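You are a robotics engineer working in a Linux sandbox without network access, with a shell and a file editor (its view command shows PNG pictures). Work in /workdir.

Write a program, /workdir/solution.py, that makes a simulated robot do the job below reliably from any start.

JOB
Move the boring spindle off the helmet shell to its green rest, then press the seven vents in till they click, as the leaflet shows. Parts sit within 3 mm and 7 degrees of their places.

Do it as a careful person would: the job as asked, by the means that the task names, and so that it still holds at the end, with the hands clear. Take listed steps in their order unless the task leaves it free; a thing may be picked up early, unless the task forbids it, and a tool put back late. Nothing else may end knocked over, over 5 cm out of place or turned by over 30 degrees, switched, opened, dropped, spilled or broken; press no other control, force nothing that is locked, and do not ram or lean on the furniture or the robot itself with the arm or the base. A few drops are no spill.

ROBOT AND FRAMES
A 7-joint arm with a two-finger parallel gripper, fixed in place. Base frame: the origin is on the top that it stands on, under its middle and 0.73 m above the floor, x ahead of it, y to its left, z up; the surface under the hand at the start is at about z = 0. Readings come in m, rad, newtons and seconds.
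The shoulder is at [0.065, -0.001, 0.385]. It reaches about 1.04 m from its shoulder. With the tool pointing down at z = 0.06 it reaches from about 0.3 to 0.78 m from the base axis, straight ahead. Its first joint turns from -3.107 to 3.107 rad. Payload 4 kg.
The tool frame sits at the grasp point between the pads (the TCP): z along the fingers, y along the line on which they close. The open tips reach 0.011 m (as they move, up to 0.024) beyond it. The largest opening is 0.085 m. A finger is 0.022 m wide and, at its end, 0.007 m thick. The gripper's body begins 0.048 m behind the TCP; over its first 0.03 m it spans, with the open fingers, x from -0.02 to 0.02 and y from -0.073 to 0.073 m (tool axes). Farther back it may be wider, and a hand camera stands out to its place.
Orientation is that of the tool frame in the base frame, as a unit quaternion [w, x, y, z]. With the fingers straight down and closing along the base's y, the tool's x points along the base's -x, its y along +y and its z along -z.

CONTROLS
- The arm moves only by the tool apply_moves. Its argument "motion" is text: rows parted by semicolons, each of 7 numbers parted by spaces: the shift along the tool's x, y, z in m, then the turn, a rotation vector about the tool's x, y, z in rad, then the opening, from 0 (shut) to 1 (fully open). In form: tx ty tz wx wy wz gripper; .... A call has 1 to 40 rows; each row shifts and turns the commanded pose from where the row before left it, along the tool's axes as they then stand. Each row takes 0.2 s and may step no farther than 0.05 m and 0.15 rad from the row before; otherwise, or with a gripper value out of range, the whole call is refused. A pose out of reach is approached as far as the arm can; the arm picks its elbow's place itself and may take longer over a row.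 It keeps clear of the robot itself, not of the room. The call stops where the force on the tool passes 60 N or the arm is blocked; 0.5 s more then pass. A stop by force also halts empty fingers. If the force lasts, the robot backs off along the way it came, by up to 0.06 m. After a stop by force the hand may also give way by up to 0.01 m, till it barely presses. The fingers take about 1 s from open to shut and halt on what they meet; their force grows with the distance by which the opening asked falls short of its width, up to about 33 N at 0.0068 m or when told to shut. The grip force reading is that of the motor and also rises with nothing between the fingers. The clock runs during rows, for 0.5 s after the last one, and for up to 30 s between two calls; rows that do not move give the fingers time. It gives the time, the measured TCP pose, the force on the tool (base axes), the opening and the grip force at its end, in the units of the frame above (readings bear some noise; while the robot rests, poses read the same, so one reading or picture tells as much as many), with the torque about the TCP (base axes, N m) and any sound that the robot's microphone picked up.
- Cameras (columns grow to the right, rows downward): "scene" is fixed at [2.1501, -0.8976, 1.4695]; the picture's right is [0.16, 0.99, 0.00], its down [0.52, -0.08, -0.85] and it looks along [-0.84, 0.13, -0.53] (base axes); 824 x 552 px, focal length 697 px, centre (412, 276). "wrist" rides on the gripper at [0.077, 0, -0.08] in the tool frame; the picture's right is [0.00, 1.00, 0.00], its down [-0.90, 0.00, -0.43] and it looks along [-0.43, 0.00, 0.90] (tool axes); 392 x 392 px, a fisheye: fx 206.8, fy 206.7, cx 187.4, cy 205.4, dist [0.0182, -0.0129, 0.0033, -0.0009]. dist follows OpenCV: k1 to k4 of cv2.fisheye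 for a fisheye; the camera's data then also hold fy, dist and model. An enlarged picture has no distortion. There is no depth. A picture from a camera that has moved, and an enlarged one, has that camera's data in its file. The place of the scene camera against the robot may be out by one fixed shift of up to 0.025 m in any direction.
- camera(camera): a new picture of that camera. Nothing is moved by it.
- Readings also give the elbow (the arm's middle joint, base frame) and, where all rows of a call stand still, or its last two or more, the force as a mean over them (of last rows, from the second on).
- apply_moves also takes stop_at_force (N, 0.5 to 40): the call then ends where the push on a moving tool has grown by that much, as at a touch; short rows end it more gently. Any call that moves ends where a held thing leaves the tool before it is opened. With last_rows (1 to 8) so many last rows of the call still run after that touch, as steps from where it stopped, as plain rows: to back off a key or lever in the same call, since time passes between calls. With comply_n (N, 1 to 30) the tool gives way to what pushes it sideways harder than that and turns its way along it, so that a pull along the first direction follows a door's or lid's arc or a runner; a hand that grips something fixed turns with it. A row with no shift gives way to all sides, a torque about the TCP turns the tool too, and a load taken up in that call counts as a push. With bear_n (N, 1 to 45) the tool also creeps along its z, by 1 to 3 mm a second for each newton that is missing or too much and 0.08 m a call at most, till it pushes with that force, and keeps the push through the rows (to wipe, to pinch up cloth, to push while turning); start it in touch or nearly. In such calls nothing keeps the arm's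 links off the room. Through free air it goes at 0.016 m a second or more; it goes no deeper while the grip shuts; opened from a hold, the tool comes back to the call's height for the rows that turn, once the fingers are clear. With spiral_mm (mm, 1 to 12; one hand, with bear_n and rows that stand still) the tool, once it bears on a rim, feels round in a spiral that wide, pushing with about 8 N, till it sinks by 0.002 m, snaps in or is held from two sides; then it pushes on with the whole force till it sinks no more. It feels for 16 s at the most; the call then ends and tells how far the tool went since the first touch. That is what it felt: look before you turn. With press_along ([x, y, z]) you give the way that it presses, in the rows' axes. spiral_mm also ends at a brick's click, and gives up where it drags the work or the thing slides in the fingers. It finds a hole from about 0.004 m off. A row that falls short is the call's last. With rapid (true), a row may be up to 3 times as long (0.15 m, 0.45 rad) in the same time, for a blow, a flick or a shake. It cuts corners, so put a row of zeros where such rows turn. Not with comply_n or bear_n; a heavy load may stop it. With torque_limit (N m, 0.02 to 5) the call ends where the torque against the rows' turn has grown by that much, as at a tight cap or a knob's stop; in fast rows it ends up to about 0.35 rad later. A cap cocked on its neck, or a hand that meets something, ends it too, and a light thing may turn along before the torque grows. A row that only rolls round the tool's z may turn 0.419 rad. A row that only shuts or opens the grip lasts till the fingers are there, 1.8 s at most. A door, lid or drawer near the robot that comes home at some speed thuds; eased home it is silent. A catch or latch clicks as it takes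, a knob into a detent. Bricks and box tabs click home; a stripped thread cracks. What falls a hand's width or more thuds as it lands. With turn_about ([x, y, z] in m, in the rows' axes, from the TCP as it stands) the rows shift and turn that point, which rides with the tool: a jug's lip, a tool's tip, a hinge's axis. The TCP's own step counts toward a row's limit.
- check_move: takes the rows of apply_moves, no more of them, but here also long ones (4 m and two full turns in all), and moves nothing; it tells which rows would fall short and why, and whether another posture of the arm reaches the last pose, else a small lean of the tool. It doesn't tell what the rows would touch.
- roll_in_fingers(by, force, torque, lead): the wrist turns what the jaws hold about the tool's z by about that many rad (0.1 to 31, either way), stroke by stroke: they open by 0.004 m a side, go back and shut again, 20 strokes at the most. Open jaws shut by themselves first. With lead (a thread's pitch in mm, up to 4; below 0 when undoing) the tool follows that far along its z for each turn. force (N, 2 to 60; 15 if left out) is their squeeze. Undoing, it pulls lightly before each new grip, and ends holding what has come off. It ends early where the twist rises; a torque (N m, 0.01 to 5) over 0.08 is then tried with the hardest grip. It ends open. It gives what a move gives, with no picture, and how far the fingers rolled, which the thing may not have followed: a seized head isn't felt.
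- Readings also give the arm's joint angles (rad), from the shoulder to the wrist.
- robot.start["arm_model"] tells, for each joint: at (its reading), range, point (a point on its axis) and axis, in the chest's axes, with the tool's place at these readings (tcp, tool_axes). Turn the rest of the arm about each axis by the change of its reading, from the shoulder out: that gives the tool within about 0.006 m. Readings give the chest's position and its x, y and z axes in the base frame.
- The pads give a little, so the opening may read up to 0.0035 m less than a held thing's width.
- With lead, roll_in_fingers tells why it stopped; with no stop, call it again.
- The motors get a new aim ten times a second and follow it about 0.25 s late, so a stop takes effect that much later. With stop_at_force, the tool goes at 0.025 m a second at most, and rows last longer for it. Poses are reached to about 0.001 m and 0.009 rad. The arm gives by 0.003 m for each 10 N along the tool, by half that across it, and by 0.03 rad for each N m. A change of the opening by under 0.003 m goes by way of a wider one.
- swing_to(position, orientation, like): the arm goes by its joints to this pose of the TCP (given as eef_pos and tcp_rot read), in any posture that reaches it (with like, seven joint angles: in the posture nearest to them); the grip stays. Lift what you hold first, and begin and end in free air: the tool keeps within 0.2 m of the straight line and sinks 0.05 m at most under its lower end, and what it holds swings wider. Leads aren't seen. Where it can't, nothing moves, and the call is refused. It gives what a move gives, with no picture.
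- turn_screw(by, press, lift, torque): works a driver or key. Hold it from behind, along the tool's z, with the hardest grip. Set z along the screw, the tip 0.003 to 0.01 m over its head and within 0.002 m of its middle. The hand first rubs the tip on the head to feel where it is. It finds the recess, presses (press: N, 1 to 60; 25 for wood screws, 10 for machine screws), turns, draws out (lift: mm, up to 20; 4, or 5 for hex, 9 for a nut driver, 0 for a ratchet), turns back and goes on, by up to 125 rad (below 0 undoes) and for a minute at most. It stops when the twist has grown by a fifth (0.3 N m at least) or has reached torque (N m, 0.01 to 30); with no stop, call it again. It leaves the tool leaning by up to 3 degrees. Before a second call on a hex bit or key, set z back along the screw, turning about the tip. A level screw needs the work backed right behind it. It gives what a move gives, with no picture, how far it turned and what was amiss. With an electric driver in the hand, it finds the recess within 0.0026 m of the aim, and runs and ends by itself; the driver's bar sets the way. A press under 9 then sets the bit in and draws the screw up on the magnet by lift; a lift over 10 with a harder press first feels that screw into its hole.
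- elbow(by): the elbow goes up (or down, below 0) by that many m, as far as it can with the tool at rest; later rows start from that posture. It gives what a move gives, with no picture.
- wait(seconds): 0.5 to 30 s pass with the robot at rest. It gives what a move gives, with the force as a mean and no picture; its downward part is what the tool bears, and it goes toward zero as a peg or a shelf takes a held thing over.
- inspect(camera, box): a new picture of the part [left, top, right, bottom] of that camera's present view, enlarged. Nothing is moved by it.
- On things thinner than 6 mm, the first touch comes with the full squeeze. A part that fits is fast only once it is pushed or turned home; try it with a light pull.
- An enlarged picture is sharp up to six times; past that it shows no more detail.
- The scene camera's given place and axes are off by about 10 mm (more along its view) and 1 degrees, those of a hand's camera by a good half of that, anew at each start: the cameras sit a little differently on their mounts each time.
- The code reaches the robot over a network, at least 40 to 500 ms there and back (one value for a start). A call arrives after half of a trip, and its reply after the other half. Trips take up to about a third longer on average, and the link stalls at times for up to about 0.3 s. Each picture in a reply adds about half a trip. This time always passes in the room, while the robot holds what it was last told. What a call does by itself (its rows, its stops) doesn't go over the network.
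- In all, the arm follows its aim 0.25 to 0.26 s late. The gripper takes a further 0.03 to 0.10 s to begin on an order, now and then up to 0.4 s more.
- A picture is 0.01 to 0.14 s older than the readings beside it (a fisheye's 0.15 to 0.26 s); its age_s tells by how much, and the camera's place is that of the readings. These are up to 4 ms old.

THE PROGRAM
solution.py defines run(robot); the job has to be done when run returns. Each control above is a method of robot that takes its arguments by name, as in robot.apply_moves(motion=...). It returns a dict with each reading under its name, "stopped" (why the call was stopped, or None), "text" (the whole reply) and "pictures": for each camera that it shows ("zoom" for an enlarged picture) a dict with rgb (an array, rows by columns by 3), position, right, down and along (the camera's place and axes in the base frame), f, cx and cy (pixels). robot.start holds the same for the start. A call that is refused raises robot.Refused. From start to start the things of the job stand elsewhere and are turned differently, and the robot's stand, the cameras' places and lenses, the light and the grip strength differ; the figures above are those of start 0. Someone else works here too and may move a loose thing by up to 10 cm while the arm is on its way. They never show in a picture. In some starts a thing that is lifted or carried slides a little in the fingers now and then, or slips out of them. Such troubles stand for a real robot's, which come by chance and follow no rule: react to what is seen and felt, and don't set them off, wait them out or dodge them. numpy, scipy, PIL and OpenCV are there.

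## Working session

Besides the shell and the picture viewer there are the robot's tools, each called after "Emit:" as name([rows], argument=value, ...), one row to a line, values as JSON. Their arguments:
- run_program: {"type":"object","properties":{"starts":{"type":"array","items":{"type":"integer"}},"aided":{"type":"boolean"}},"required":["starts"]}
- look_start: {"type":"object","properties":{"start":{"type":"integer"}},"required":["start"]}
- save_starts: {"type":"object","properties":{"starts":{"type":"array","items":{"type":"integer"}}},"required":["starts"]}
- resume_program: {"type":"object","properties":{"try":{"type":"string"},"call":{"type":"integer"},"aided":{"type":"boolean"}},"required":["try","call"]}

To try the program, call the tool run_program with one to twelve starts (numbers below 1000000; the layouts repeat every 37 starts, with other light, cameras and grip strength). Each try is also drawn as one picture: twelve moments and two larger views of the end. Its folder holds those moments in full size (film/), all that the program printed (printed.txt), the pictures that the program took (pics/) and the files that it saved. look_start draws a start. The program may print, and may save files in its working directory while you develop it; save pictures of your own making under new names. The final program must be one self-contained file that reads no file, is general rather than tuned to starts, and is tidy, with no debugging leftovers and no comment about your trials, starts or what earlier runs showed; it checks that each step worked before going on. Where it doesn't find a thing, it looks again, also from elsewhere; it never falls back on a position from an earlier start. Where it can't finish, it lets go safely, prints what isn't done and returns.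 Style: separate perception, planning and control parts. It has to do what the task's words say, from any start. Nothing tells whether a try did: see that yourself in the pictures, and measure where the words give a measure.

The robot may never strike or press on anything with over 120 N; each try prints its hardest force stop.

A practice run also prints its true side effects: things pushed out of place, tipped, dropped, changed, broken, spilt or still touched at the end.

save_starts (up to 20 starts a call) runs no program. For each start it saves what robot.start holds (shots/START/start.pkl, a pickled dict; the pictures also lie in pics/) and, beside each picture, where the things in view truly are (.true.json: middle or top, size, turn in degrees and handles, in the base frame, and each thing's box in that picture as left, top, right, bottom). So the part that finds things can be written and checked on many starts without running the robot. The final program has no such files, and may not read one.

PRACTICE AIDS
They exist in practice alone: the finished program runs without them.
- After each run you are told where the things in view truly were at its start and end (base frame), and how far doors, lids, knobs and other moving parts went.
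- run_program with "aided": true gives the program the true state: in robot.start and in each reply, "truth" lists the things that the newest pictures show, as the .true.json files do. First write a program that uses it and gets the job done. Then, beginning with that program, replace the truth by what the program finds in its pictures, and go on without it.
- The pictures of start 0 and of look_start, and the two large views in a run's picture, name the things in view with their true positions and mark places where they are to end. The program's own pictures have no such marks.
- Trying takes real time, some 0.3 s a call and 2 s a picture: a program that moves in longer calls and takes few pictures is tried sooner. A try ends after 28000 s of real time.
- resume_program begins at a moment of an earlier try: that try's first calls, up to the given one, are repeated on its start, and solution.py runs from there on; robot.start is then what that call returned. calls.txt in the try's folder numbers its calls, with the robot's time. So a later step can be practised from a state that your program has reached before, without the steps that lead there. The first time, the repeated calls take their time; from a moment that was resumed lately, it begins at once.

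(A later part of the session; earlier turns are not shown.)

```bash
cd /workdir && cat src/00_head.py src/10_cam.py
```

```text
"""Vented helmet shell: park the boring spindle on its rest, then press the seven vents in.

Sections: geometry, drawings, perception, planning, control, the job.
Lengths are in m and angles in rad; coordinates are the base frame's unless named otherwise.
"""
from dataclasses import dataclass, replace
from itertools import islice

import cv2
import numpy as np
from scipy.ndimage import binary_fill_holes, map_coordinates, maximum_filter
from scipy.optimize import least_squares
from scipy.sparse import csr_matrix
from scipy.sparse.csgraph import dijkstra
from scipy.spatial.transform import Rotation

# ======================================================================================
# Geometry
# ======================================================================================

EX, EY, UP = np.eye(3)


def dot(a, b):
    return np.einsum("...i,...i->...", a, b)


def norm(v):
    return np.sqrt(dot(v, v))


def unit(v):
    v = np.asarray(v, float)
    return v / np.maximum(norm(v), 1e-12)[..., None]


def angle(a, b):
    return np.arccos(np.clip(dot(unit(a), unit(b)), -1, 1))


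def wrap(angles):
    return (angles + np.pi) % (2 * np.pi) - np.pi


def turn(vectors):
    """Rotation matrices of rotation vectors."""
    vectors = np.asarray(vectors, float)
    return Rotation.from_rotvec(vectors.reshape(-1, 3)).as_matrix().reshape(*vectors.shape, 3)


def turn_about(axis, angles):
    return turn(np.multiply.outer(angles, axis))


def turn_onto(a, b):
    """The least rotation that takes direction a onto direction b."""
    axis = np.cross(a, b)
    return turn((unit(axis) if norm(axis) > 1e-9 else across(a)[0]) * angle(a, b))


def across(axis):
    """Two unit vectors square to the axis and to each other; the first one is level."""
    first = unit(np.cross(UP, axis)) if norm(axis[:2]) > 1e-6 else EY
    return first, np.cross(axis, first)


def axes_along(axis):
    return np.c_[(*across(axis), axis)]


def circle(count):
    return np.linspace(0, 2 * np.pi, count, endpoint=False)


def spokes(axis, count):
    a, b = across(axis)
    return np.outer(np.cos(circle(count)), a) + np.outer(np.sin(circle(count)), b)


def directions(count):
    """Directions all round, pi / count apart."""
    rings = [np.sin(tilt) * spokes(UP, int(2 * count * np.sin(tilt))) + np.cos(tilt) * UP
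             for tilt in np.linspace(0, np.pi, count + 1)[1:-1]]
    return np.concatenate([[UP, -UP]] + rings)


def grid(*axes):
    return np.stack(np.meshgrid(*axes, indexing="ij"), -1).reshape(-1, len(axes))


def steps(low, high, step):
    return np.arange(low, high + step / 2, step)


@dataclass(eq=False)
class Frame:
    """A place and three axes (the columns of R)."""
    p: np.ndarray
    R: np.ndarray

    def out(self, local):
        return self.p + np.asarray(local) @ self.R.T

    def local(self, points):
        return (points - self.p) @ self.R

    def shifted(self, by):
        return Frame(self.p + by, self.R)

    def backed(self, distance):
        return self.shifted(-distance * self.R[:, 2])

    def within(self, frame):
        return replace(self, p=frame.local(self.p), R=frame.R.T @ self.R)

    def out_of(self, frame):
        return replace(self, p=frame.out(self.p), R=frame.R @ self.R)


def level_frame(x, y, yaw):
    return Frame(np.array([x, y, 0.0]), turn(UP * yaw))


@dataclass(eq=False)
class Part:
    """A round thing. For a vent: the middle of its head, and its axis from stem to head."""
    centre: np.ndarray
    axis: np.ndarray
    colour: str = ""
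    score: float = 0.0

    def within(self, frame):
        return replace(self, centre=frame.local(self.centre), axis=self.axis @ frame.R)

    def out_of(self, frame):
        return replace(self, centre=frame.out(self.centre), axis=frame.R @ self.axis)

    def shifted(self, by):
        return replace(self, centre=self.centre + by)


# ======================================================================================
# Drawings
# ======================================================================================

# A vent's outline as (radius, height over the middle of its head), from stem to top.
VENT_PROFILE = np.array([(0.0064, -0.0155), (0.0078, -0.0141), (0.0078, -0.0065),
                         (0.012, -0.0065), (0.012, 0.0043), (0.0102, 0.0065)])
VENT_TARGET_RINGS = (0.00233, 0.00424, 0.0055)
HEAD_RADIUS, HEAD_HALF, STEM_RADIUS, STEM_LENGTH = 0.012, 0.0065, 0.0078, 0.009


def vent_height(axis):
    """How high the middle of a vent's head stands over its lowest point."""
    return np.max(VENT_PROFILE @ [norm(axis[:2]), -axis[2]])


# The jig's frame lies under the crown hole, with x towards the rest and y towards the leaflet.
# The collars are listed in the leaflet's order, each with the colour of its vent.
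COLLARS = [Part(np.array(centre), unit(axis), colour) for colour, centre, axis in (
    ("white", (0.0, 0.0, 0.181), (0, 0, 1)),
    ("yellow", (-0.0547, -0.0315, 0.1667), (-0.42, -0.35, 1)),
    ("yellow", (-0.0525, 0.0296, 0.1670), (-0.42, 0.35, 1)),
    ("blue", (-0.0005, -0.0491, 0.1669), (0, -0.68, 1)),
    ("blue", (-0.0002, 0.0518, 0.1666), (0, 0.64, 1)),
    ("red", (0.0484, -0.0283, 0.1671), (0.44, -0.39, 1)),
    ("red", (0.0537, 0.0303, 0.1673), (0.46, 0.32, 1)))]
COLLAR_RADIUS = 0.0134
RACKS = [grid([-0.2278], steps(-0.1093, 0.1007, 0.07), [0.022]),
         grid([0.2923], steps(-0.1046, 0.0354, 0.07), [0.022])]
RACK_HOLE_RADIUS = 0.0083
REST_TOP, REST_RADIUS, REST_DEPTH = np.array([0.1919, 0.0853, 0.146]), 0.024, 0.024
# The shell: a flat brim, an upright wall with these radii all round, and a dome on that.
SHELL_RADII = np.array([127, 129, 120, 111, 107, 112, 123, 132, 134, 138, 128, 115, 106, 104, 105, 114]) / 1000
BRIM_WIDTH, BRIM_TOP, WALL_TOP, DOME_HEIGHT = 0.015, 0.026, 0.052, 0.128
CLAMPS = np.array([(-0.108, 0.092, 0.026), (0.099, 0.091, 0.026),
                   (-0.110, -0.094, 0.026), (0.088, -0.081, 0.026)])
# Board, jig plate and racks as (x from, x to, y from, y to, top).
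SLABS = np.array([(-0.364, 0.396, -0.164, 0.156, 0.010), (-0.163, 0.232, -0.129, 0.131, 0.020),
                  (-0.250, -0.207, -0.132, 0.121, 0.022), (0.271, 0.314, -0.127, 0.056, 0.022)])
TABLE_FRONT, TABLE_END = -0.34, 0.6
# Convex bodies as faces (outward normal, offset): the leaflet on its stand and the two walls.
SURROUNDINGS = [np.array([(1, 0, 0, -0.105), (0, -0.805, 0.593, -0.130), (0, 0, 1, 0.275)]),
                np.array([(1, 0, 0, -0.60)]), np.array([(0, -1, 0, -0.37)])]

# The spindle's outline as (half width, corner radius, height over the foot of its flange): bit,
# pilot, flange, neck and nose are round; collar, body and cap are square.
SPINDLE_PROFILE = np.array([
    (2.8, 2.8, -16), (2.8, 2.8, -9), (7, 7, -9), (7, 7, 0), (16.6, 16.6, 0), (16.6, 16.6, 4.2),
    (11, 11, 4.2), (11, 11, 16.3), (18.5, 18.5, 16.3), (19.3, 19.3, 37), (21.2, 5, 37),
    (22, 5, 42.6), (21.8, 5, 112.9), (21.3, 6, 136.8), (20.3, 5, 138)]) / 1000
SPINDLE_BIT, SPINDLE_TOP, SPINDLE_WIDTH = 0.016, 0.138, 0.044
SPINDLE_BOX = np.array([(-0.024, -0.024, -SPINDLE_BIT), (0.024, 0.024, SPINDLE_TOP)])
CAP_MIDDLE, SPINDLE_BALANCE = 0.126, 0.075

# The robot: its links, its joint ranges, and the stand as a box and as upright cylinders
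# (x, y, radius, from z, to z).
SHOULDER, UPPER_ARM, FOREARM, HAND_LENGTH = np.array([0.06, 0, 0.3848]), 0.4208, 0.3143, 0.3095
JOINT_LOW = np.array([-3.05, -2.19, -3.05, 0.04, -3.05, -2.04, -3.05])
JOINT_HIGH = np.array([3.05, 2.19, 3.05, 2.53, 3.05, 2.04, 3.05])
STAND_PLATE = np.array([(-0.10, -0.14, 0.07), (0.11, 0.21, 0.10)])
STAND_POSTS = [(0, 0, 0.11, -0.1, 0.07), (0.06, 0, 0.05, 0.1, 0.44),
               (-0.067, 0.167, 0.045, 0.1, 0.13), (-0.067, 0.167, 0.03, 0.1, 0.9),
               (-0.067, 0.167, 0.08, 0.86, 1.2)]
CAMERA = Frame(np.array([0.077, 0, -0.08]), np.c_[EY, unit([-0.9027, 0, -0.4302]),
                                                  unit([-0.4302, 0, 0.9027])])
TOOL_DOWN = np.diag([-1.0, 1.0, -1.0])
PAD_HALF, PAD_TIP, FULL_OPENING = 0.011, 0.024, 0.085


def hand_balls(opening):
    """The hand in the tool frame, as balls (x, y, z, radius) that include a small margin."""
    w = opening / 2
    pad = grid([-PAD_HALF, 0, PAD_HALF], [w, w + 0.007], [PAD_TIP], [0.001])
    side = np.r_[pad, grid([-0.0075, 0.0075], [w + 0.0035], [0.016, 0.004], [0.0055]),
                 [(0, w + 0.007, 0.010, 0.009), (0, w + 0.009, -0.006, 0.013),
                  (0, w + 0.017, -0.027, 0.023), (0, 0.045, -0.055, 0.027),
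                  (0, 0.043, -0.082, 0.028), (0, 0.015, -0.072, 0.03),
                  (-0.042, 0.012, -0.102, 0.03), (0.055, 0.028, -0.152, 0.034)]]
    middle = grid([0], [0], steps(-0.31, -0.11, 0.04), [0.052])
    return np.r_[side, side * [1, -1, 1, 1], middle, [(0.08, 0, -0.096, 0.036)]]


# ======================================================================================
# Perception
# ======================================================================================

class Picture:
    """An image with its camera. `mount` is the camera's error: a shift and a turn."""

    def __init__(self, data, mount=np.zeros(6)):
        self.data = data
        self.rgb = np.asarray(data["rgb"], np.float32)
        axes = Rotation.from_matrix(np.c_[data["right"], data["down"], data["along"]])
        self.given = Frame(np.array(data["position"], float), axes.as_matrix())
        self.camera = Frame(self.given.out(mount[:3]), self.given.R @ turn(mount[3:]))
        self.focal = np.array([data["f"], data.get("fy", data["f"])])
        self.middle = np.array([data["cx"], data["cy"]]) - 0.5
        self.fisheye = data.get("model") == "fisheye"

    def _stretch(self, theta):
        return np.polyval(np.r_[self.data["dist"][::-1], 1], theta ** 2)

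    def project(self, points):
        v = self.camera.local(points)
        if not self.fisheye:
            return v[..., :2] / np.maximum(v[..., 2:], 1e-6) * self.focal + self.middle
        theta = np.arctan2(norm(v[..., :2]), v[..., 2])
        return unit(v[..., :2]) * (theta * self._stretch(theta))[..., None] * self.focal + self.middle

    def rays(self, pixels):
        xy = (np.asarray(pixels, float) - self.middle) / self.focal
        if not self.fisheye:
            return unit(np.concatenate([xy, np.ones_like(xy[..., :1])], -1)) @ self.camera.R.T
        theta = norm(xy)
        for _ in range(6):
            theta = norm(xy) / self._stretch(theta)
        theta = theta[..., None]
        return np.concatenate([unit(xy) * np.sin(theta), np.cos(theta)], -1) @ self.camera.R.T

    def on_plane(self, pixels, height):
        rays = self.rays(pixels)
        return self.camera.p + rays * (height - self.camera.p[2]) / rays[..., 2:]

    def pixel_size(self, points):
        return norm(points - self.camera.p) / self.focal[0]

    def shows(self, points, radius):
        """Whether things of that radius at the points lie wholly within the picture."""
        pixels, border = self.project(points), (radius / self.pixel_size(points))[..., None]
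        size = np.array(self.rgb.shape[1::-1])
        return np.all((pixels > border) & (pixels < size - border), -1)

    def colours(self, points):
        """The colours seen at an (n, m, 3) array of points."""
        pixels = self.project(points).astype(np.float32)
        return cv2.remap(self.rgb, pixels, None, cv2.INTER_LINEAR, borderMode=cv2.BORDER_REPLICATE)

    def balanced(self, rgb):
        """Colours without the cast that the picture's grey things have."""
        samples = self.rgb[::6, ::6].reshape(-1, 3)
        top = samples.max(1)
        greys = np.r_[samples[(top > 40) & (top < 250) & (samples.min(1) > 0.68 * top)], [(1, 1, 1)]]
        cast = np.median(greys / greys.max(1, keepdims=True), 0)
        return np.minimum(rgb / cast, 255).astype(np.float32)

    def plane(self, centre, a, b, offsets):
        """The picture as painted on the plane through the centre; a runs along its rows."""
        return self.colours(centre + offsets[None, :, None] * a + offsets[:, None, None] * b)

    def patch(self, point, step, half):
        """A pinhole picture aimed at the point, with `step` m to a pixel there."""
        along = unit(point - self.camera.p)
        right = unit(np.cross(self.camera.R[:, 1], along))
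        down = np.cross(along, right)
        fine = max(1, round(step / self.pixel_size(point)))
        size = 2 * int(half / step)
        offsets = (np.arange(size * fine) + 0.5 - size * fine / 2) * step / fine
        rgb = cv2.resize(self.plane(point, right, down, offsets), (size, size),
                         interpolation=cv2.INTER_AREA)
        return Picture(dict(rgb=rgb, position=self.camera.p, right=right, down=down, along=along,
                            f=norm(point - self.camera.p) / step, cx=size / 2, cy=size / 2))


def sample(image, pixels):
    return map_coordinates(image, [pixels[..., 1], pixels[..., 0]], order=1, mode="nearest")


HUES = {"red": (-16, 12), "orange": (10, 40), "yellow": (36, 72), "green": (110, 170), "blue": (185, 250)}


def has_colour(rgb, name):
    """Which of the balanced colours are of that name. Glare pales them and turns orange yellow."""
    hue, saturation, value = np.moveaxis(cv2.cvtColor(rgb / 255, cv2.COLOR_RGB2HSV), -1, 0)
    glare = value > 0.97
    coloured = saturation > np.where(glare, 0.12, 0.25)
    if name == "white":
        return ~coloured & (value > 0.15)
    low, high = HUES[name]
    if name == "orange":
        high = np.where(glare & (saturation < 0.36), 63, high)
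    return coloured & (value > 0.12) & ((hue - low) % 360 < high - low)


def blobs(picture, colour):
    """The patches of a colour: a picture of their numbers, their widths and their middles."""
    mask = binary_fill_holes(has_colour(picture.balanced(picture.rgb), colour)).astype(np.uint8)
    mask = cv2.morphologyEx(mask, cv2.MORPH_OPEN, np.ones((3, 3), np.uint8))
    _, numbers, stats, middles = cv2.connectedComponentsWithStats(mask)
    return numbers - 1, np.sqrt(stats[1:, cv2.CC_STAT_AREA]), middles[1:]


def sightings(picture, colour, width, low, high):
    """Where there may be a thing of that colour and width, between two heights: (place, misfit)."""
    found = []
    for pixels, middle in zip(*blobs(picture, colour)[1:]):
        ray = picture.rays(middle)
        height = picture.camera.p[2] + ray[2] * picture.focal[0] * width / pixels
        place = picture.on_plane(middle, np.clip(height, low, high))
        misfit = abs(np.log(pixels * picture.pixel_size(place) / width))
        if ray[2] < -0.1 and misfit < 0.6:
            found.append((place, misfit))
    return found


def find_jig(picture):
    """The jig's frame, roughly, from the spindle's orange cap and the green rest; or None."""
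    cap_height, rest_height = COLLARS[0].centre[2] + CAP_MIDDLE, REST_TOP[2] - REST_DEPTH / 3
    best, least = None, np.inf
    for cap, cap_misfit in sightings(picture, "orange", SPINDLE_WIDTH, cap_height, cap_height):
        for rest, rest_misfit in sightings(picture, "green", 0.04, rest_height, rest_height):
            span = (rest - cap)[:2]
            stretch = abs(norm(span) - norm(REST_TOP[:2]))
            misfit = cap_misfit + rest_misfit + stretch / 0.03
            if stretch < 0.035 and misfit < least:
                yaw = np.arctan2(span[1], span[0]) - np.arctan2(REST_TOP[1], REST_TOP[0])
                best, least = level_frame(cap[0], cap[1], yaw), misfit
    return best
```

```bash
cd /workdir && cat src/11_calib.py src/12_vent.py src/13_spindle.py
```

```text
# The round marks that the camera is calibrated on, in groups that are fixed to each other:
# (marks, their radius, how far the group may stand from its drawn place).
MARKS = [([collar], COLLAR_RADIUS, 0.0007) for collar in COLLARS[1:]]
MARKS += [([Part(hole, UP) for hole in holes], RACK_HOLE_RADIUS, 0.002) for holes in RACKS]
MARKS += [([Part(REST_TOP, UP, "green")], REST_RADIUS, 0.002)]


@dataclass
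class Survey:
    """What is known of the fixed things: the jig's frame, the camera's mounting error, and how
    far each group of marks stands from its drawn place."""
    jig: Frame
    mount: np.ndarray
    offsets: np.ndarray

    def numbers(self):
        yaw = np.arctan2(self.jig.R[1, 0], self.jig.R[0, 0])
        return np.r_[self.jig.p[:2], yaw, self.mount, self.offsets.ravel()]

    @staticmethod
    def from_numbers(x):
        return Survey(level_frame(*x[:3]), x[3:9], x[9:].reshape(-1, 2))

    def discs(self):
        """The marks in the base frame, with their radii."""
        return [(mark.shifted(offset @ across(mark.axis)).out_of(self.jig), radius)
                for (marks, radius, _), offset in zip(MARKS, self.offsets) for mark in marks]

    def collars(self):
        return [COLLARS[0].out_of(self.jig)] + [disc for disc, _ in self.discs()[:len(COLLARS) - 1]]

    def seat(self, number):
        """Where the vent of that number is to sit."""
        collar = self.collars()[number]
        return collar.shifted(collar.axis * HEAD_HALF)

    def rest(self):
        return self.discs()[-1][0].centre


def sight_disc(picture, disc, radius, reach):
    """The pixel of the middle of a dark or green disc that is within `reach` of its place."""
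    step, band = 0.0004, np.clip(reach / 5, 0.001, 0.003)
    a, b = across(disc.axis)
    n, m = int(reach / step), int((radius + 2 * band) / step)
    rgb = np.log(picture.plane(disc.centre, a, b, np.arange(-n - m, n + m + 1) * step) + 20)
    shade = rgb[..., 0] - rgb[..., 1] if disc.colour == "green" else rgb.mean(-1)
    offsets = np.arange(-m, m + 1) * step
    beyond = (np.hypot(*np.meshgrid(offsets, offsets)) - radius) / band
    kernel = beyond * np.exp(-beyond ** 2)
    kernel /= np.where(kernel > 0, kernel[kernel > 0].sum(), -kernel[kernel < 0].sum())
    contrast = cv2.matchTemplate(shade, kernel.astype(np.float32), cv2.TM_CCORR)
    _, top, _, (u, v) = cv2.minMaxLoc(contrast)
    if top < 0.12 or not (0 < u < 2 * n and 0 < v < 2 * n):
        return None
    du, dv = ((high - low) / (2 * (2 * top - low - high) + 1e-9) for low, high in
              (contrast[v, [u - 1, u + 1]], contrast[[v - 1, v + 1], u]))
    return picture.project(disc.centre + step * ((u - n + du) * a + (v - n + dv) * b))


def adjust(survey, views, reach, tolerance, before, spread):
    """Sight the discs in the views (picture data, which discs are unhidden in it) and fit the
    survey to them, within about `spread` of the one before. Returns it and the sightings' misses."""
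    seen = []
    for data, unhidden in views:
        picture = Picture(data, survey.mount)
        for index, (disc, radius) in enumerate(survey.discs()):
            facing = angle(disc.axis, picture.camera.p - disc.centre) < 0.85
            if unhidden[index] and facing and picture.shows(disc.centre, radius + 0.004):
                pixel = sight_disc(picture, disc, radius, reach)
                if pixel is not None:
                    seen.append((index, picture.given.p, picture.given.R,
                                 picture.rays(pixel) @ picture.camera.R))
    if len(seen) < 2:
        return survey, np.full(1, np.inf)
    index, eyes, axes, rays = (np.array(column) for column in zip(*seen))

    def misses(x):
        guess = Survey.from_numbers(x)
        points = np.array([disc.centre for disc, _ in guess.discs()])[index]
        ahead = np.einsum("ni,nij->nj", points - eyes, axes) - guess.mount[:3]
        return np.cross(ahead @ turn(guess.mount[3:]), rays)

    def strain(x):
        return np.r_[np.arctan(misses(x).ravel() / tolerance), 0.3 * wrap(x - before.numbers()) / spread]

    fit = least_squares(strain, survey.numbers(), x_scale=0.01)
    return Survey.from_numbers(fit.x), norm(misses(fit.x))


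# How far a survey's numbers may be out: at first, and when only the jig may have been nudged.
UNKNOWN = np.r_[[1] * 3, [0.008] * 3, [0.015] * 3, np.repeat([play for _, _, play in MARKS], 2)]
NUDGED = np.r_[0.02, 0.02, 0.03, UNKNOWN[3:] / 300]


def calibrate(before, views, spread):
    survey = before
    for reach, tolerance in ((0.024, 0.004), (0.010, 0.0015), (0.004, 0.0005), (0.003, 0.0004)):
        survey, misses = adjust(survey, views, reach, tolerance, before, spread)
    return survey, misses
def hidden_by_cylinder(points, eye, radius, low, high):
    """Whether a cylinder on the z axis lies between the points and the eye."""
    ray = eye - points
    rise = np.where(np.abs(ray[:, 2]) < 1e-9, 1e-9, ray[:, 2])
    t0, t1 = np.sort([(low - points[:, 2]) / rise, (high - points[:, 2]) / rise], axis=0)
    t0 = np.maximum(t0, 0)
    t = np.clip(-dot(points[:, :2], ray[:, :2]) / (dot(ray[:, :2], ray[:, :2]) + 1e-12), t0, t1)
    return (t1 > t0) & (norm(points[:, :2] + ray[:, :2] * t[:, None]) < radius)


def vent_outline():
    """Points on the vent's circular edges in its own frame: their tangents, the normals of
    the two faces that meet there, and how clearly each edge shows."""
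    profile = np.r_[[(0, VENT_PROFILE[0, 1])], VENT_PROFILE, [(0, HEAD_HALF)]]
    faces = unit(np.diff(profile, axis=0))[:, ::-1] * [1, -1]
    edges = [(*corner, faces[i], faces[i + 1], 1.0) for i, corner in enumerate(VENT_PROFILE)]
    edges[2] = (*VENT_PROFILE[2], faces[3], faces[3], 0.3)
    edges += [(r, HEAD_HALF, faces[-1], faces[-1], 1.0) for r in VENT_TARGET_RINGS]
    parts = []
    for r, h, face_a, face_b, weight in edges:
        out = spokes(UP, int(r * 5000))
        parts.append((out * r + UP * h, np.cross(UP, out), out * face_a[0] + UP * face_a[1],
                      out * face_b[0] + UP * face_b[1], np.full(len(out), weight)))
    return [np.concatenate(column) for column in zip(*parts)]


VENT_OUTLINE = vent_outline()


class Vent(Part):
    def moved(self, change):
        return replace(self.shifted(change[:3]), axis=turn(change[3:]) @ self.axis)

    def edges(self, eye):
        """Points, tangents and weights of the edges that are seen from the eye."""
        frame = Frame(self.centre, axes_along(self.axis))
        eye = frame.local(eye)
        points, tangents, face_a, face_b, weights = VENT_OUTLINE
        sight = unit(eye - points)
        seen = np.maximum(dot(sight, face_a), dot(sight, face_b)) > 0.03
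        points, tangents, weights = points[seen], tangents[seen], weights[seen]
        for (radius, low), (_, high) in (VENT_PROFILE[1:3], VENT_PROFILE[3:5]):
            if norm(eye[:2]) > 2 * radius:
                graze = np.arccos(radius / norm(eye[:2]))
                for bearing in np.arctan2(eye[1], eye[0]) + np.array([graze, -graze]):
                    side = grid([radius * np.cos(bearing)], [radius * np.sin(bearing)],
                                np.linspace(low, high, 10)[1:-1])
                    points, tangents = np.r_[points, side], np.r_[tangents, np.tile(UP, (8, 1))]
                    weights = np.r_[weights, np.ones(8)]
        on_stem = (norm(points[:, :2]) < STEM_RADIUS + 1e-4) & (points[:, 2] < 0)
        seen = ~(on_stem & hidden_by_cylinder(points, eye, HEAD_RADIUS, 1e-4 - HEAD_HALF, 0.005))
        seen &= ~hidden_by_cylinder(points, eye, STEM_RADIUS - 2e-4, VENT_PROFILE[1, 1], -HEAD_HALF)
        return frame.out(points[seen]), tangents[seen] @ frame.R.T, weights[seen]


class EdgeMap:
    """The strength and direction of the colour edges of a patch."""

    def __init__(self, patch, blur, spread):
        self.patch = patch
        image = cv2.GaussianBlur(np.log(patch.rgb + 30), (0, 0), blur)
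        gx, gy = (cv2.Sobel(image, cv2.CV_32F, *order, scale=0.125) for order in ((1, 0), (0, 1)))
        tensor = np.dstack([dot(gx, gx) - dot(gy, gy), 2 * dot(gx, gy), dot(gx, gx) + dot(gy, gy)])
        self.tensor = cv2.GaussianBlur(tensor, (0, 0), 0.5)
        floor = max(0.02 ** 2, 4 * np.median(self.tensor[..., 2]))
        self.direction = cv2.GaussianBlur(self.tensor[..., :2] / (self.tensor[..., 2:] + floor),
                                          (0, 0), spread)

    def outline(self, thing):
        """A thing's edges in the patch: points, pixels, normals, doubled normals, weights."""
        points, tangents, weights = thing.edges(self.patch.camera.p)
        pixels = self.patch.project(points)
        along = self.patch.project(points + tangents * 1e-4) - pixels
        normals = unit(along)[:, ::-1] * [1, -1]
        doubled = np.c_[normals[:, 0] ** 2 - normals[:, 1] ** 2, 2 * normals[:, 0] * normals[:, 1]]
        weights = weights * norm(along)
        return points, pixels, normals, doubled, weights / weights.sum()

    def score(self, thing):
        """From 0 (chance) to 1: how well the picture's edges follow the thing's, in the
        direction in which they do so least."""
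        _, pixels, normals, doubled, weights = self.outline(thing)
        support = sum(sample(self.direction[..., k], pixels) * doubled[:, k] for k in (0, 1))
        shares = weights[:, None] * (normals @ spokes(UP, 12)[:6, :2].T) ** 4
        return float(np.min(support @ shares / (shares.sum(0) + 1e-9)))

    def slide(self, vent, reach):
        """The vent shifted across the view, by `reach` at most, to where it fits best."""
        _, pixels, _, doubled, weights = self.outline(vent)
        step = self.patch.pixel_size(vent.centre)
        n = int(reach / step)
        pixels = np.round(pixels).astype(int)
        low, size = pixels.min(0), np.ptp(pixels, axis=0) + 1
        template = np.zeros((size[1], size[0], 2), np.float32)
        np.add.at(template, tuple((pixels - low).T[::-1]), doubled * weights[:, None])
        window = cv2.warpAffine(self.direction, np.c_[np.eye(2), n - low], size + 2 * n)
        _, score, _, peak = cv2.minMaxLoc(cv2.matchTemplate(window, template, cv2.TM_CCORR))
        shift = self.patch.camera.R[:, :2] @ (np.array(peak) - n) * step
        return replace(vent, centre=vent.centre + shift, score=score)

    def enclosure(self, step):
        """For each pixel, how fully edges surround it at about a vent's radius."""
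        strength = np.sqrt(np.maximum(self.tensor[..., 2], 0))
        floor = max(0.012, 2.5 * np.median(strength))
        n, sides = int(0.017 / step), []
        for dx, dy, _ in spokes(UP, 12):
            energy = (self.tensor @ np.float32([dx * dx - dy * dy, 2 * dx * dy, 1])) / 2
            ray = np.zeros((2 * n + 1, 2 * n + 1), np.uint8)
            for distance in np.arange(0.0085 / step, n):
                ray[round(n + dy * distance), round(n + dx * distance)] = 1
            sides.append(cv2.dilate(energy / (energy + floor ** 2), ray, borderValue=0))
        return cv2.GaussianBlur(np.sort(sides, axis=0)[:4].mean(0), (0, 0), 0.0015 / step)

    def pull(self, thing, reach, ways):
        """For each point on a thing's edges: how far off the nearest edge of the picture is
        (in pixels), how clear that is, and how far each way of moving the thing takes it there."""
        points, pixels, normals, doubled, weights = self.outline(thing)
        offsets = np.linspace(-reach, reach, 21)
        line = pixels[:, None] + normals[:, None] * offsets[:, None]
        strength = sum(sample(self.tensor[..., k], line) * doubled[:, k, None] for k in (0, 1))
        strength = np.sqrt(np.maximum(strength, 0))
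        peaks = (strength[:, 1:-1] >= strength[:, :-2]) & (strength[:, 1:-1] > strength[:, 2:])
        merit = peaks * np.sqrt(strength[:, 1:-1]) * np.exp(-(offsets[1:-1] / reach) ** 2)
        best, rows = merit.argmax(1) + 1, np.arange(len(pixels))
        before, top, after = (strength[rows, best + k] for k in (-1, 0, 1))
        found = peaks[rows, best - 1]
        bend = np.where(found, 2 * top - before - after, 1) + 1e-9
        moves = [way[:3] + np.cross(way[3:], points - thing.centre) for way in ways]
        slopes = [dot(self.patch.project(points + move * 1e-3) - pixels, normals) * 1e3
                  for move in moves]
        return (offsets[best] + 0.05 * reach * (after - before) / bend,
                weights * found * top ** 2 / (top ** 2 + 0.015 ** 2), np.transpose(slopes))


def settle(maps, thing, reaches, ways):
    """Draw a thing's edges onto the nearest ones of the edge maps. `ways` are the small shifts
    and turns that it may make, `reaches` how many pixels to look, round by round."""
    for reach in reaches:
        pulls = [edges.pull(thing, reach, ways) for edges in maps]
        miss, weights, slopes = map(np.concatenate, zip(*pulls))
        change = np.zeros(len(ways))
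        for _ in range(4):
            trust = weights / (1 + ((miss - slopes @ change) / (0.3 * reach)) ** 2)
            normal = slopes.T @ (slopes * trust[:, None]) + 0.002 * np.eye(len(ways))
            change = np.linalg.solve(normal, slopes.T @ (miss * trust))
        thing = thing.moved(change @ ways)
    return replace(thing, score=np.mean([edges.score(thing) for edges in maps]))


def best_of(things):
    return max(things, key=lambda thing: thing.score)


def fit_vent(picture, point, axes, reach):
    """The vent that fits the picture best, within `reach` of the point, starting from these axes."""
    coarse = EdgeMap(picture.patch(point, 0.0005, reach + 0.024), 0.8, 0.9)
    rivals = []
    for vent in sorted((coarse.slide(Vent(point, axis), reach) for axis in axes),
                       key=lambda v: -v.score):
        if len(rivals) < 5 and all(angle(vent.axis, other.axis) > 0.3 for other in rivals):
            rivals.append(vent)
    step = np.clip(0.7 * picture.pixel_size(point), 0.00015, 0.0004)
    reaches = np.array([1.2, 1.0, 0.8, 0.6, 0.5, 0.4, 0.4]) * 1e-3 / step
    best = best_of(settle([EdgeMap(picture.patch(vent.centre, step, 0.025), 1.0, 0.6)], vent,
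                          reaches, np.diag([0.001] * 3 + [0.1] * 3)) for vent in rivals)
    return replace(best, colour=vent_colour(picture, best))


def vent_colour(picture, vent):
    sight = unit(vent.centre - picture.camera.p)
    rings = np.multiply.outer(steps(0.003, 0.009, 0.002), spokes(sight, 16))
    rgb = picture.balanced(picture.colours(vent.centre + rings))
    shares = {colour: has_colour(rgb, colour).mean() for colour in ("white", "yellow", "blue", "red")}
    colour = max(shares, key=shares.get)
    return colour if shares[colour] > 0.5 else ""


ALL_AXES = directions(8)
SURE, LIKELY = 0.5, 0.3


def find_vents(picture, cells, holes):
    """What may be vents at the cells (places where a vent's head could be), best first.
    Empty rack holes, which look much like a stem, are left out."""
    step, middle = 0.0008, cells.mean(0)
    patch = picture.patch(middle, step, norm(cells - middle).max() + 0.04)
    enclosure = EdgeMap(patch, 0.8, 0.9).enclosure(step)
    peaks = np.argwhere((enclosure == maximum_filter(enclosure, 25)) & (enclosure > 0.6))
    inside, outside = (np.median(picture.colours(holes[:, None] + r * spokes(UP, 12)).max(-1), 1)
                       for r in (0.005, 0.016))
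    empty = patch.project(holes[inside < 0.55 * outside])
    cell_pixels, found = patch.project(cells), []
    for row, column in sorted(peaks.tolist(), key=lambda peak: -enclosure[tuple(peak)]):
        cell = cells[norm(cell_pixels - (column, row)).argmin()]
        point = patch.on_plane((column, row), cell[2])
        if norm(point - cell) < 0.02 and picture.shows(point, 0.012) and len(found) < 8:
            vent = fit_vent(picture, point, ALL_AXES, 0.007)
            hole = vent.colour == "white" and any(norm(empty - patch.project(vent.centre)) < 0.012 / step)
            if vent.colour and vent.score > LIKELY and not hole:
                found.append(vent)
    return sorted(found, key=lambda v: -v.score)




def spindle_rings():
    """Points on the spindle's rings in its own frame, ring by ring: their outward directions,
    and the normals of the faces under and over them."""
    corner = np.linspace(0, np.pi / 2, 7)
    turns = np.concatenate([k * np.pi / 2 + np.r_[corner, [np.pi / 2] * 7] for k in range(4)])
    out = np.c_[np.cos(turns), np.sin(turns), 0 * turns]
    quarter = np.c_[np.r_[[1] * 7, np.linspace(1, -1, 9)[1:-1]], np.ones(14), np.zeros(14)]
    core = np.concatenate([quarter @ turn(UP * k * np.pi / 2).T for k in range(4)])
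    half, radius, height = SPINDLE_PROFILE.T[..., None, None]
    points = core * (half - radius) + out * radius + UP * height
    line = np.r_[[(0, -SPINDLE_BIT)], SPINDLE_PROFILE[:, ::2], [(0, SPINDLE_TOP)]]
    widening, rise = unit(np.diff(line, axis=0)).T[..., None, None]
    faces = out * rise - UP * widening
    return points, np.broadcast_to(out, points.shape), faces[:-1], faces[1:]


RING_POINTS, RING_OUT, RING_UNDER, RING_OVER = spindle_rings()
RING_LENGTHS = norm(np.roll(RING_POINTS, 1, 1) - np.roll(RING_POINTS, -1, 1)) / 2


def spindle_distance(local):
    """About how far points in the spindle's own frame are from it."""
    half, radius = (np.interp(local[..., 2], SPINDLE_PROFILE[:, 2], column)
                    for column in SPINDLE_PROFILE.T[:2])
    aside = norm(np.maximum(np.abs(local[..., :2]) - (half - radius)[..., None], 0)) - radius
    return np.maximum(aside, np.maximum(local[..., 2] - SPINDLE_TOP, -SPINDLE_BIT - local[..., 2]))


@dataclass(eq=False)
class Spindle(Frame):
    """The spindle's frame: the foot of its flange, with z towards the cap."""
    score: float = 0.0

    @property
    def centre(self):
        return self.out(SPINDLE_BALANCE * UP)

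    @property
    def cap(self):
        return self.out(CAP_MIDDLE * UP)

    def moved(self, change):
        R = turn(change[3:]) @ self.R
        return replace(self, p=self.centre + change[:3] - SPINDLE_BALANCE * R[:, 2], R=R)

    def edges(self, eye):
        """Points, tangents and weights of the edges that are seen from the eye."""
        eye = self.local(eye)
        sight = unit(eye - RING_POINTS)
        under, over = dot(sight, RING_UNDER) > 0.03, dot(sight, RING_OVER) > 0.03
        clearness = np.where(under & over, 0.15, 1.0)
        clearness[[-4, -3]] = 1
        seen = under | over
        points, tangents = [RING_POINTS[seen]], [np.cross(UP, RING_OUT[seen])]
        weights = [(clearness * RING_LENGTHS)[seen]]
        for low, high in zip(RING_POINTS, RING_POINTS[1:]):
            length = high[0, 2] - low[0, 2]
            if length > 0.003:
                bearings = np.cross(unit((low - eye) * [1, 1, 0]), unit(eye * [1, 1, 0]))[:, 2]
                count = int(length / 0.003)
                for k in (bearings.argmin(), bearings.argmax()):
                    points.append(np.linspace(low[k], high[k], count + 2)[1:-1])
                    tangents.append(np.tile(UP, (count, 1)))
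                    weights.append(np.full(count, 0.003))
        points, tangents, weights = map(np.concatenate, (points, tangents, weights))
        rays = points[:, None] + unit(eye - points)[:, None] * np.geomspace(0.001, 0.15, 24)[:, None]
        seen = spindle_distance(rays).min(1) > -0.0003
        return self.out(points[seen]), tangents[seen] @ self.R.T, weights[seen]


def find_cap(picture, near, jig):
    """The likeliest place on the table, rather near the given one, of the orange cap; or None."""
    found = [(misfit + 2 * norm(place - near), place)
             for place, misfit in sightings(picture, "orange", 0.041, 0.02, 0.33)
             if misfit < 0.4 and np.all(np.abs(jig.local(place)[:2]) < (0.6, 0.4))
             and angle(place - picture.camera.p, picture.camera.R[:, 2]) < 0.8]
    return min(found, key=lambda pair: pair[0])[1] if found else None


COMPASS = spokes(UP, 16)[:, :2]
SPINDLE_TURNS = np.concatenate([axes_along(axis) @ turn_about(UP, circle(6) / 4)
                                for axis in directions(12)])


class CapView:
    """A picture of the spindle near a point: its edges, and the outline of its orange cap."""

    def __init__(self, picture, point):
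        self.patch = picture.patch(point, 0.0005, 0.17)
        self.edges = EdgeMap(self.patch, 1.0, 0.8)
        numbers, widths, middles = blobs(self.patch, "orange")
        self.shows_cap = len(widths) > 0 and widths.max() > 20
        if self.shows_cap:
            k = np.argmax(widths - 0.2 * norm(middles - self.patch.middle))
            self.extents = (np.argwhere(numbers == k)[:, ::-1] @ COMPASS.T).max(0) + 0.5
            self.ray = self.patch.rays(middles[k])

    def misses(self, cap, R):
        """By how many pixels a cap at that place, turned so, would reach past the one seen,
        towards each point of the compass."""
        points = RING_POINTS[-3:].reshape(-1, 3) - CAP_MIDDLE * UP
        sight = np.einsum("...i,...ij->...j", self.patch.camera.p - cap, R)[..., None, :] - points
        facing = [dot(sight, faces[-3:].reshape(-1, 3)) > 0 for faces in (RING_UNDER, RING_OVER)]
        points = cap[..., None, :] + np.any(facing, 0)[..., None] * points @ np.swapaxes(R, -1, -2)
        return (self.patch.project(points) @ COMPASS.T).max(-2) - self.extents

    def misfit(self, cap, R):
        return np.minimum(np.abs(self.misses(cap, R)), 20).mean(-1) / 25 if self.shows_cap else 0.0


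def settle_spindle(views, rivals):
    """The one of the rivals that fits the views best after settling."""
    settled = [settle([view.edges for view in views], rival, [12, 9, 6, 4, 3, 2, 2],
                      np.diag([0.001] * 3 + [0.02] * 3)) for rival in rivals]
    return max(settled, key=lambda s: s.score - np.mean([view.misfit(s.cap, s.R) for view in views]))


def meeting_point(eyes, rays):
    """The point nearest to all the rays."""
    flatten = np.eye(3) - rays[:, :, None] * rays[:, None]
    return np.linalg.lstsq(flatten.sum(0), np.einsum("nij,nj->i", flatten, eyes), rcond=None)[0]


def fit_spindle(views):
    """The spindle in any posture, from two or more views of its cap. The cap's outlines give
    the candidates, and the edges of the whole choose among them."""
    def misses(cap, R):
        return np.stack([view.misses(cap, R) for view in views], -2)

    def under(cap, R):
        return Spindle(cap - CAP_MIDDLE * R[:, 2], R)

    cap = meeting_point(np.array([view.patch.camera.p for view in views]),
                        np.array([view.ray for view in views]))
    unshifted = misses(cap, SPINDLE_TURNS) @ (np.eye(16) - COMPASS @ COMPASS.T / 8)
    rivals = []
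    for R in SPINDLE_TURNS[np.argsort(np.abs(unshifted).sum((1, 2)))[:60]]:
        if len(rivals) < 6 and all(angle(R[:, 2], other.R[:, 2]) > 0.4 for other in rivals):
            x = least_squares(lambda x: misses(cap + x[:3], turn(x[3:]) @ R).ravel(), np.zeros(6),
                              loss="soft_l1", x_scale=[0.001] * 3 + [0.05] * 3, max_nfev=20).x
            rivals.append(under(cap + x[:3], turn(x[3:]) @ R))
    best = settle_spindle(views, rivals)
    swung = turn(0.2 * spokes(best.R[:, 2], 6)) @ best.R
    return settle_spindle(views, [best] + [under(best.cap, R) for R in swung])


def spindle_in_hand(picture, tool, held):
    """How the spindle sits in the fingers (tool frame), having slid or swung from `held`."""
    expected = held.out_of(tool)
    view = CapView(picture, expected.out(0.11 * UP))
    near = settle_spindle([view], [expected])
    if near.score > SURE and norm(near.p - expected.p) < 0.004:
        return near.within(tool)
    x, z, swing = grid(steps(-0.03, 0.03, 0.003), steps(-0.009, 0.03, 0.003), steps(-0.8, 0.8, 0.08)).T
    swings = turn_about(EY, swing)
    places, turns = tool.out(swings @ held.p + np.c_[x, 0 * x, z]), tool.R @ swings @ held.R
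    coarse = EdgeMap(view.patch, 1.5, 4.0)
    points, _, _, doubled, weights = coarse.outline(expected)
    pixels = view.patch.project(places[:, None] + expected.local(points) @ np.swapaxes(turns, 1, 2))
    merit = sum(sample(coarse.direction[..., k], pixels) * doubled[:, k] for k in (0, 1)) @ weights
    merit -= 0.3 * view.misfit(places + CAP_MIDDLE * turns[..., 2], turns)
    rivals = [near]
    for k in np.argsort(-merit)[:40]:
        if len(rivals) < 7 and all(norm(places[k] - other.p) > 0.008 for other in rivals[1:]):
            rivals.append(Spindle(places[k], turns[k]))
    return settle_spindle([view], rivals).within(tool)
```

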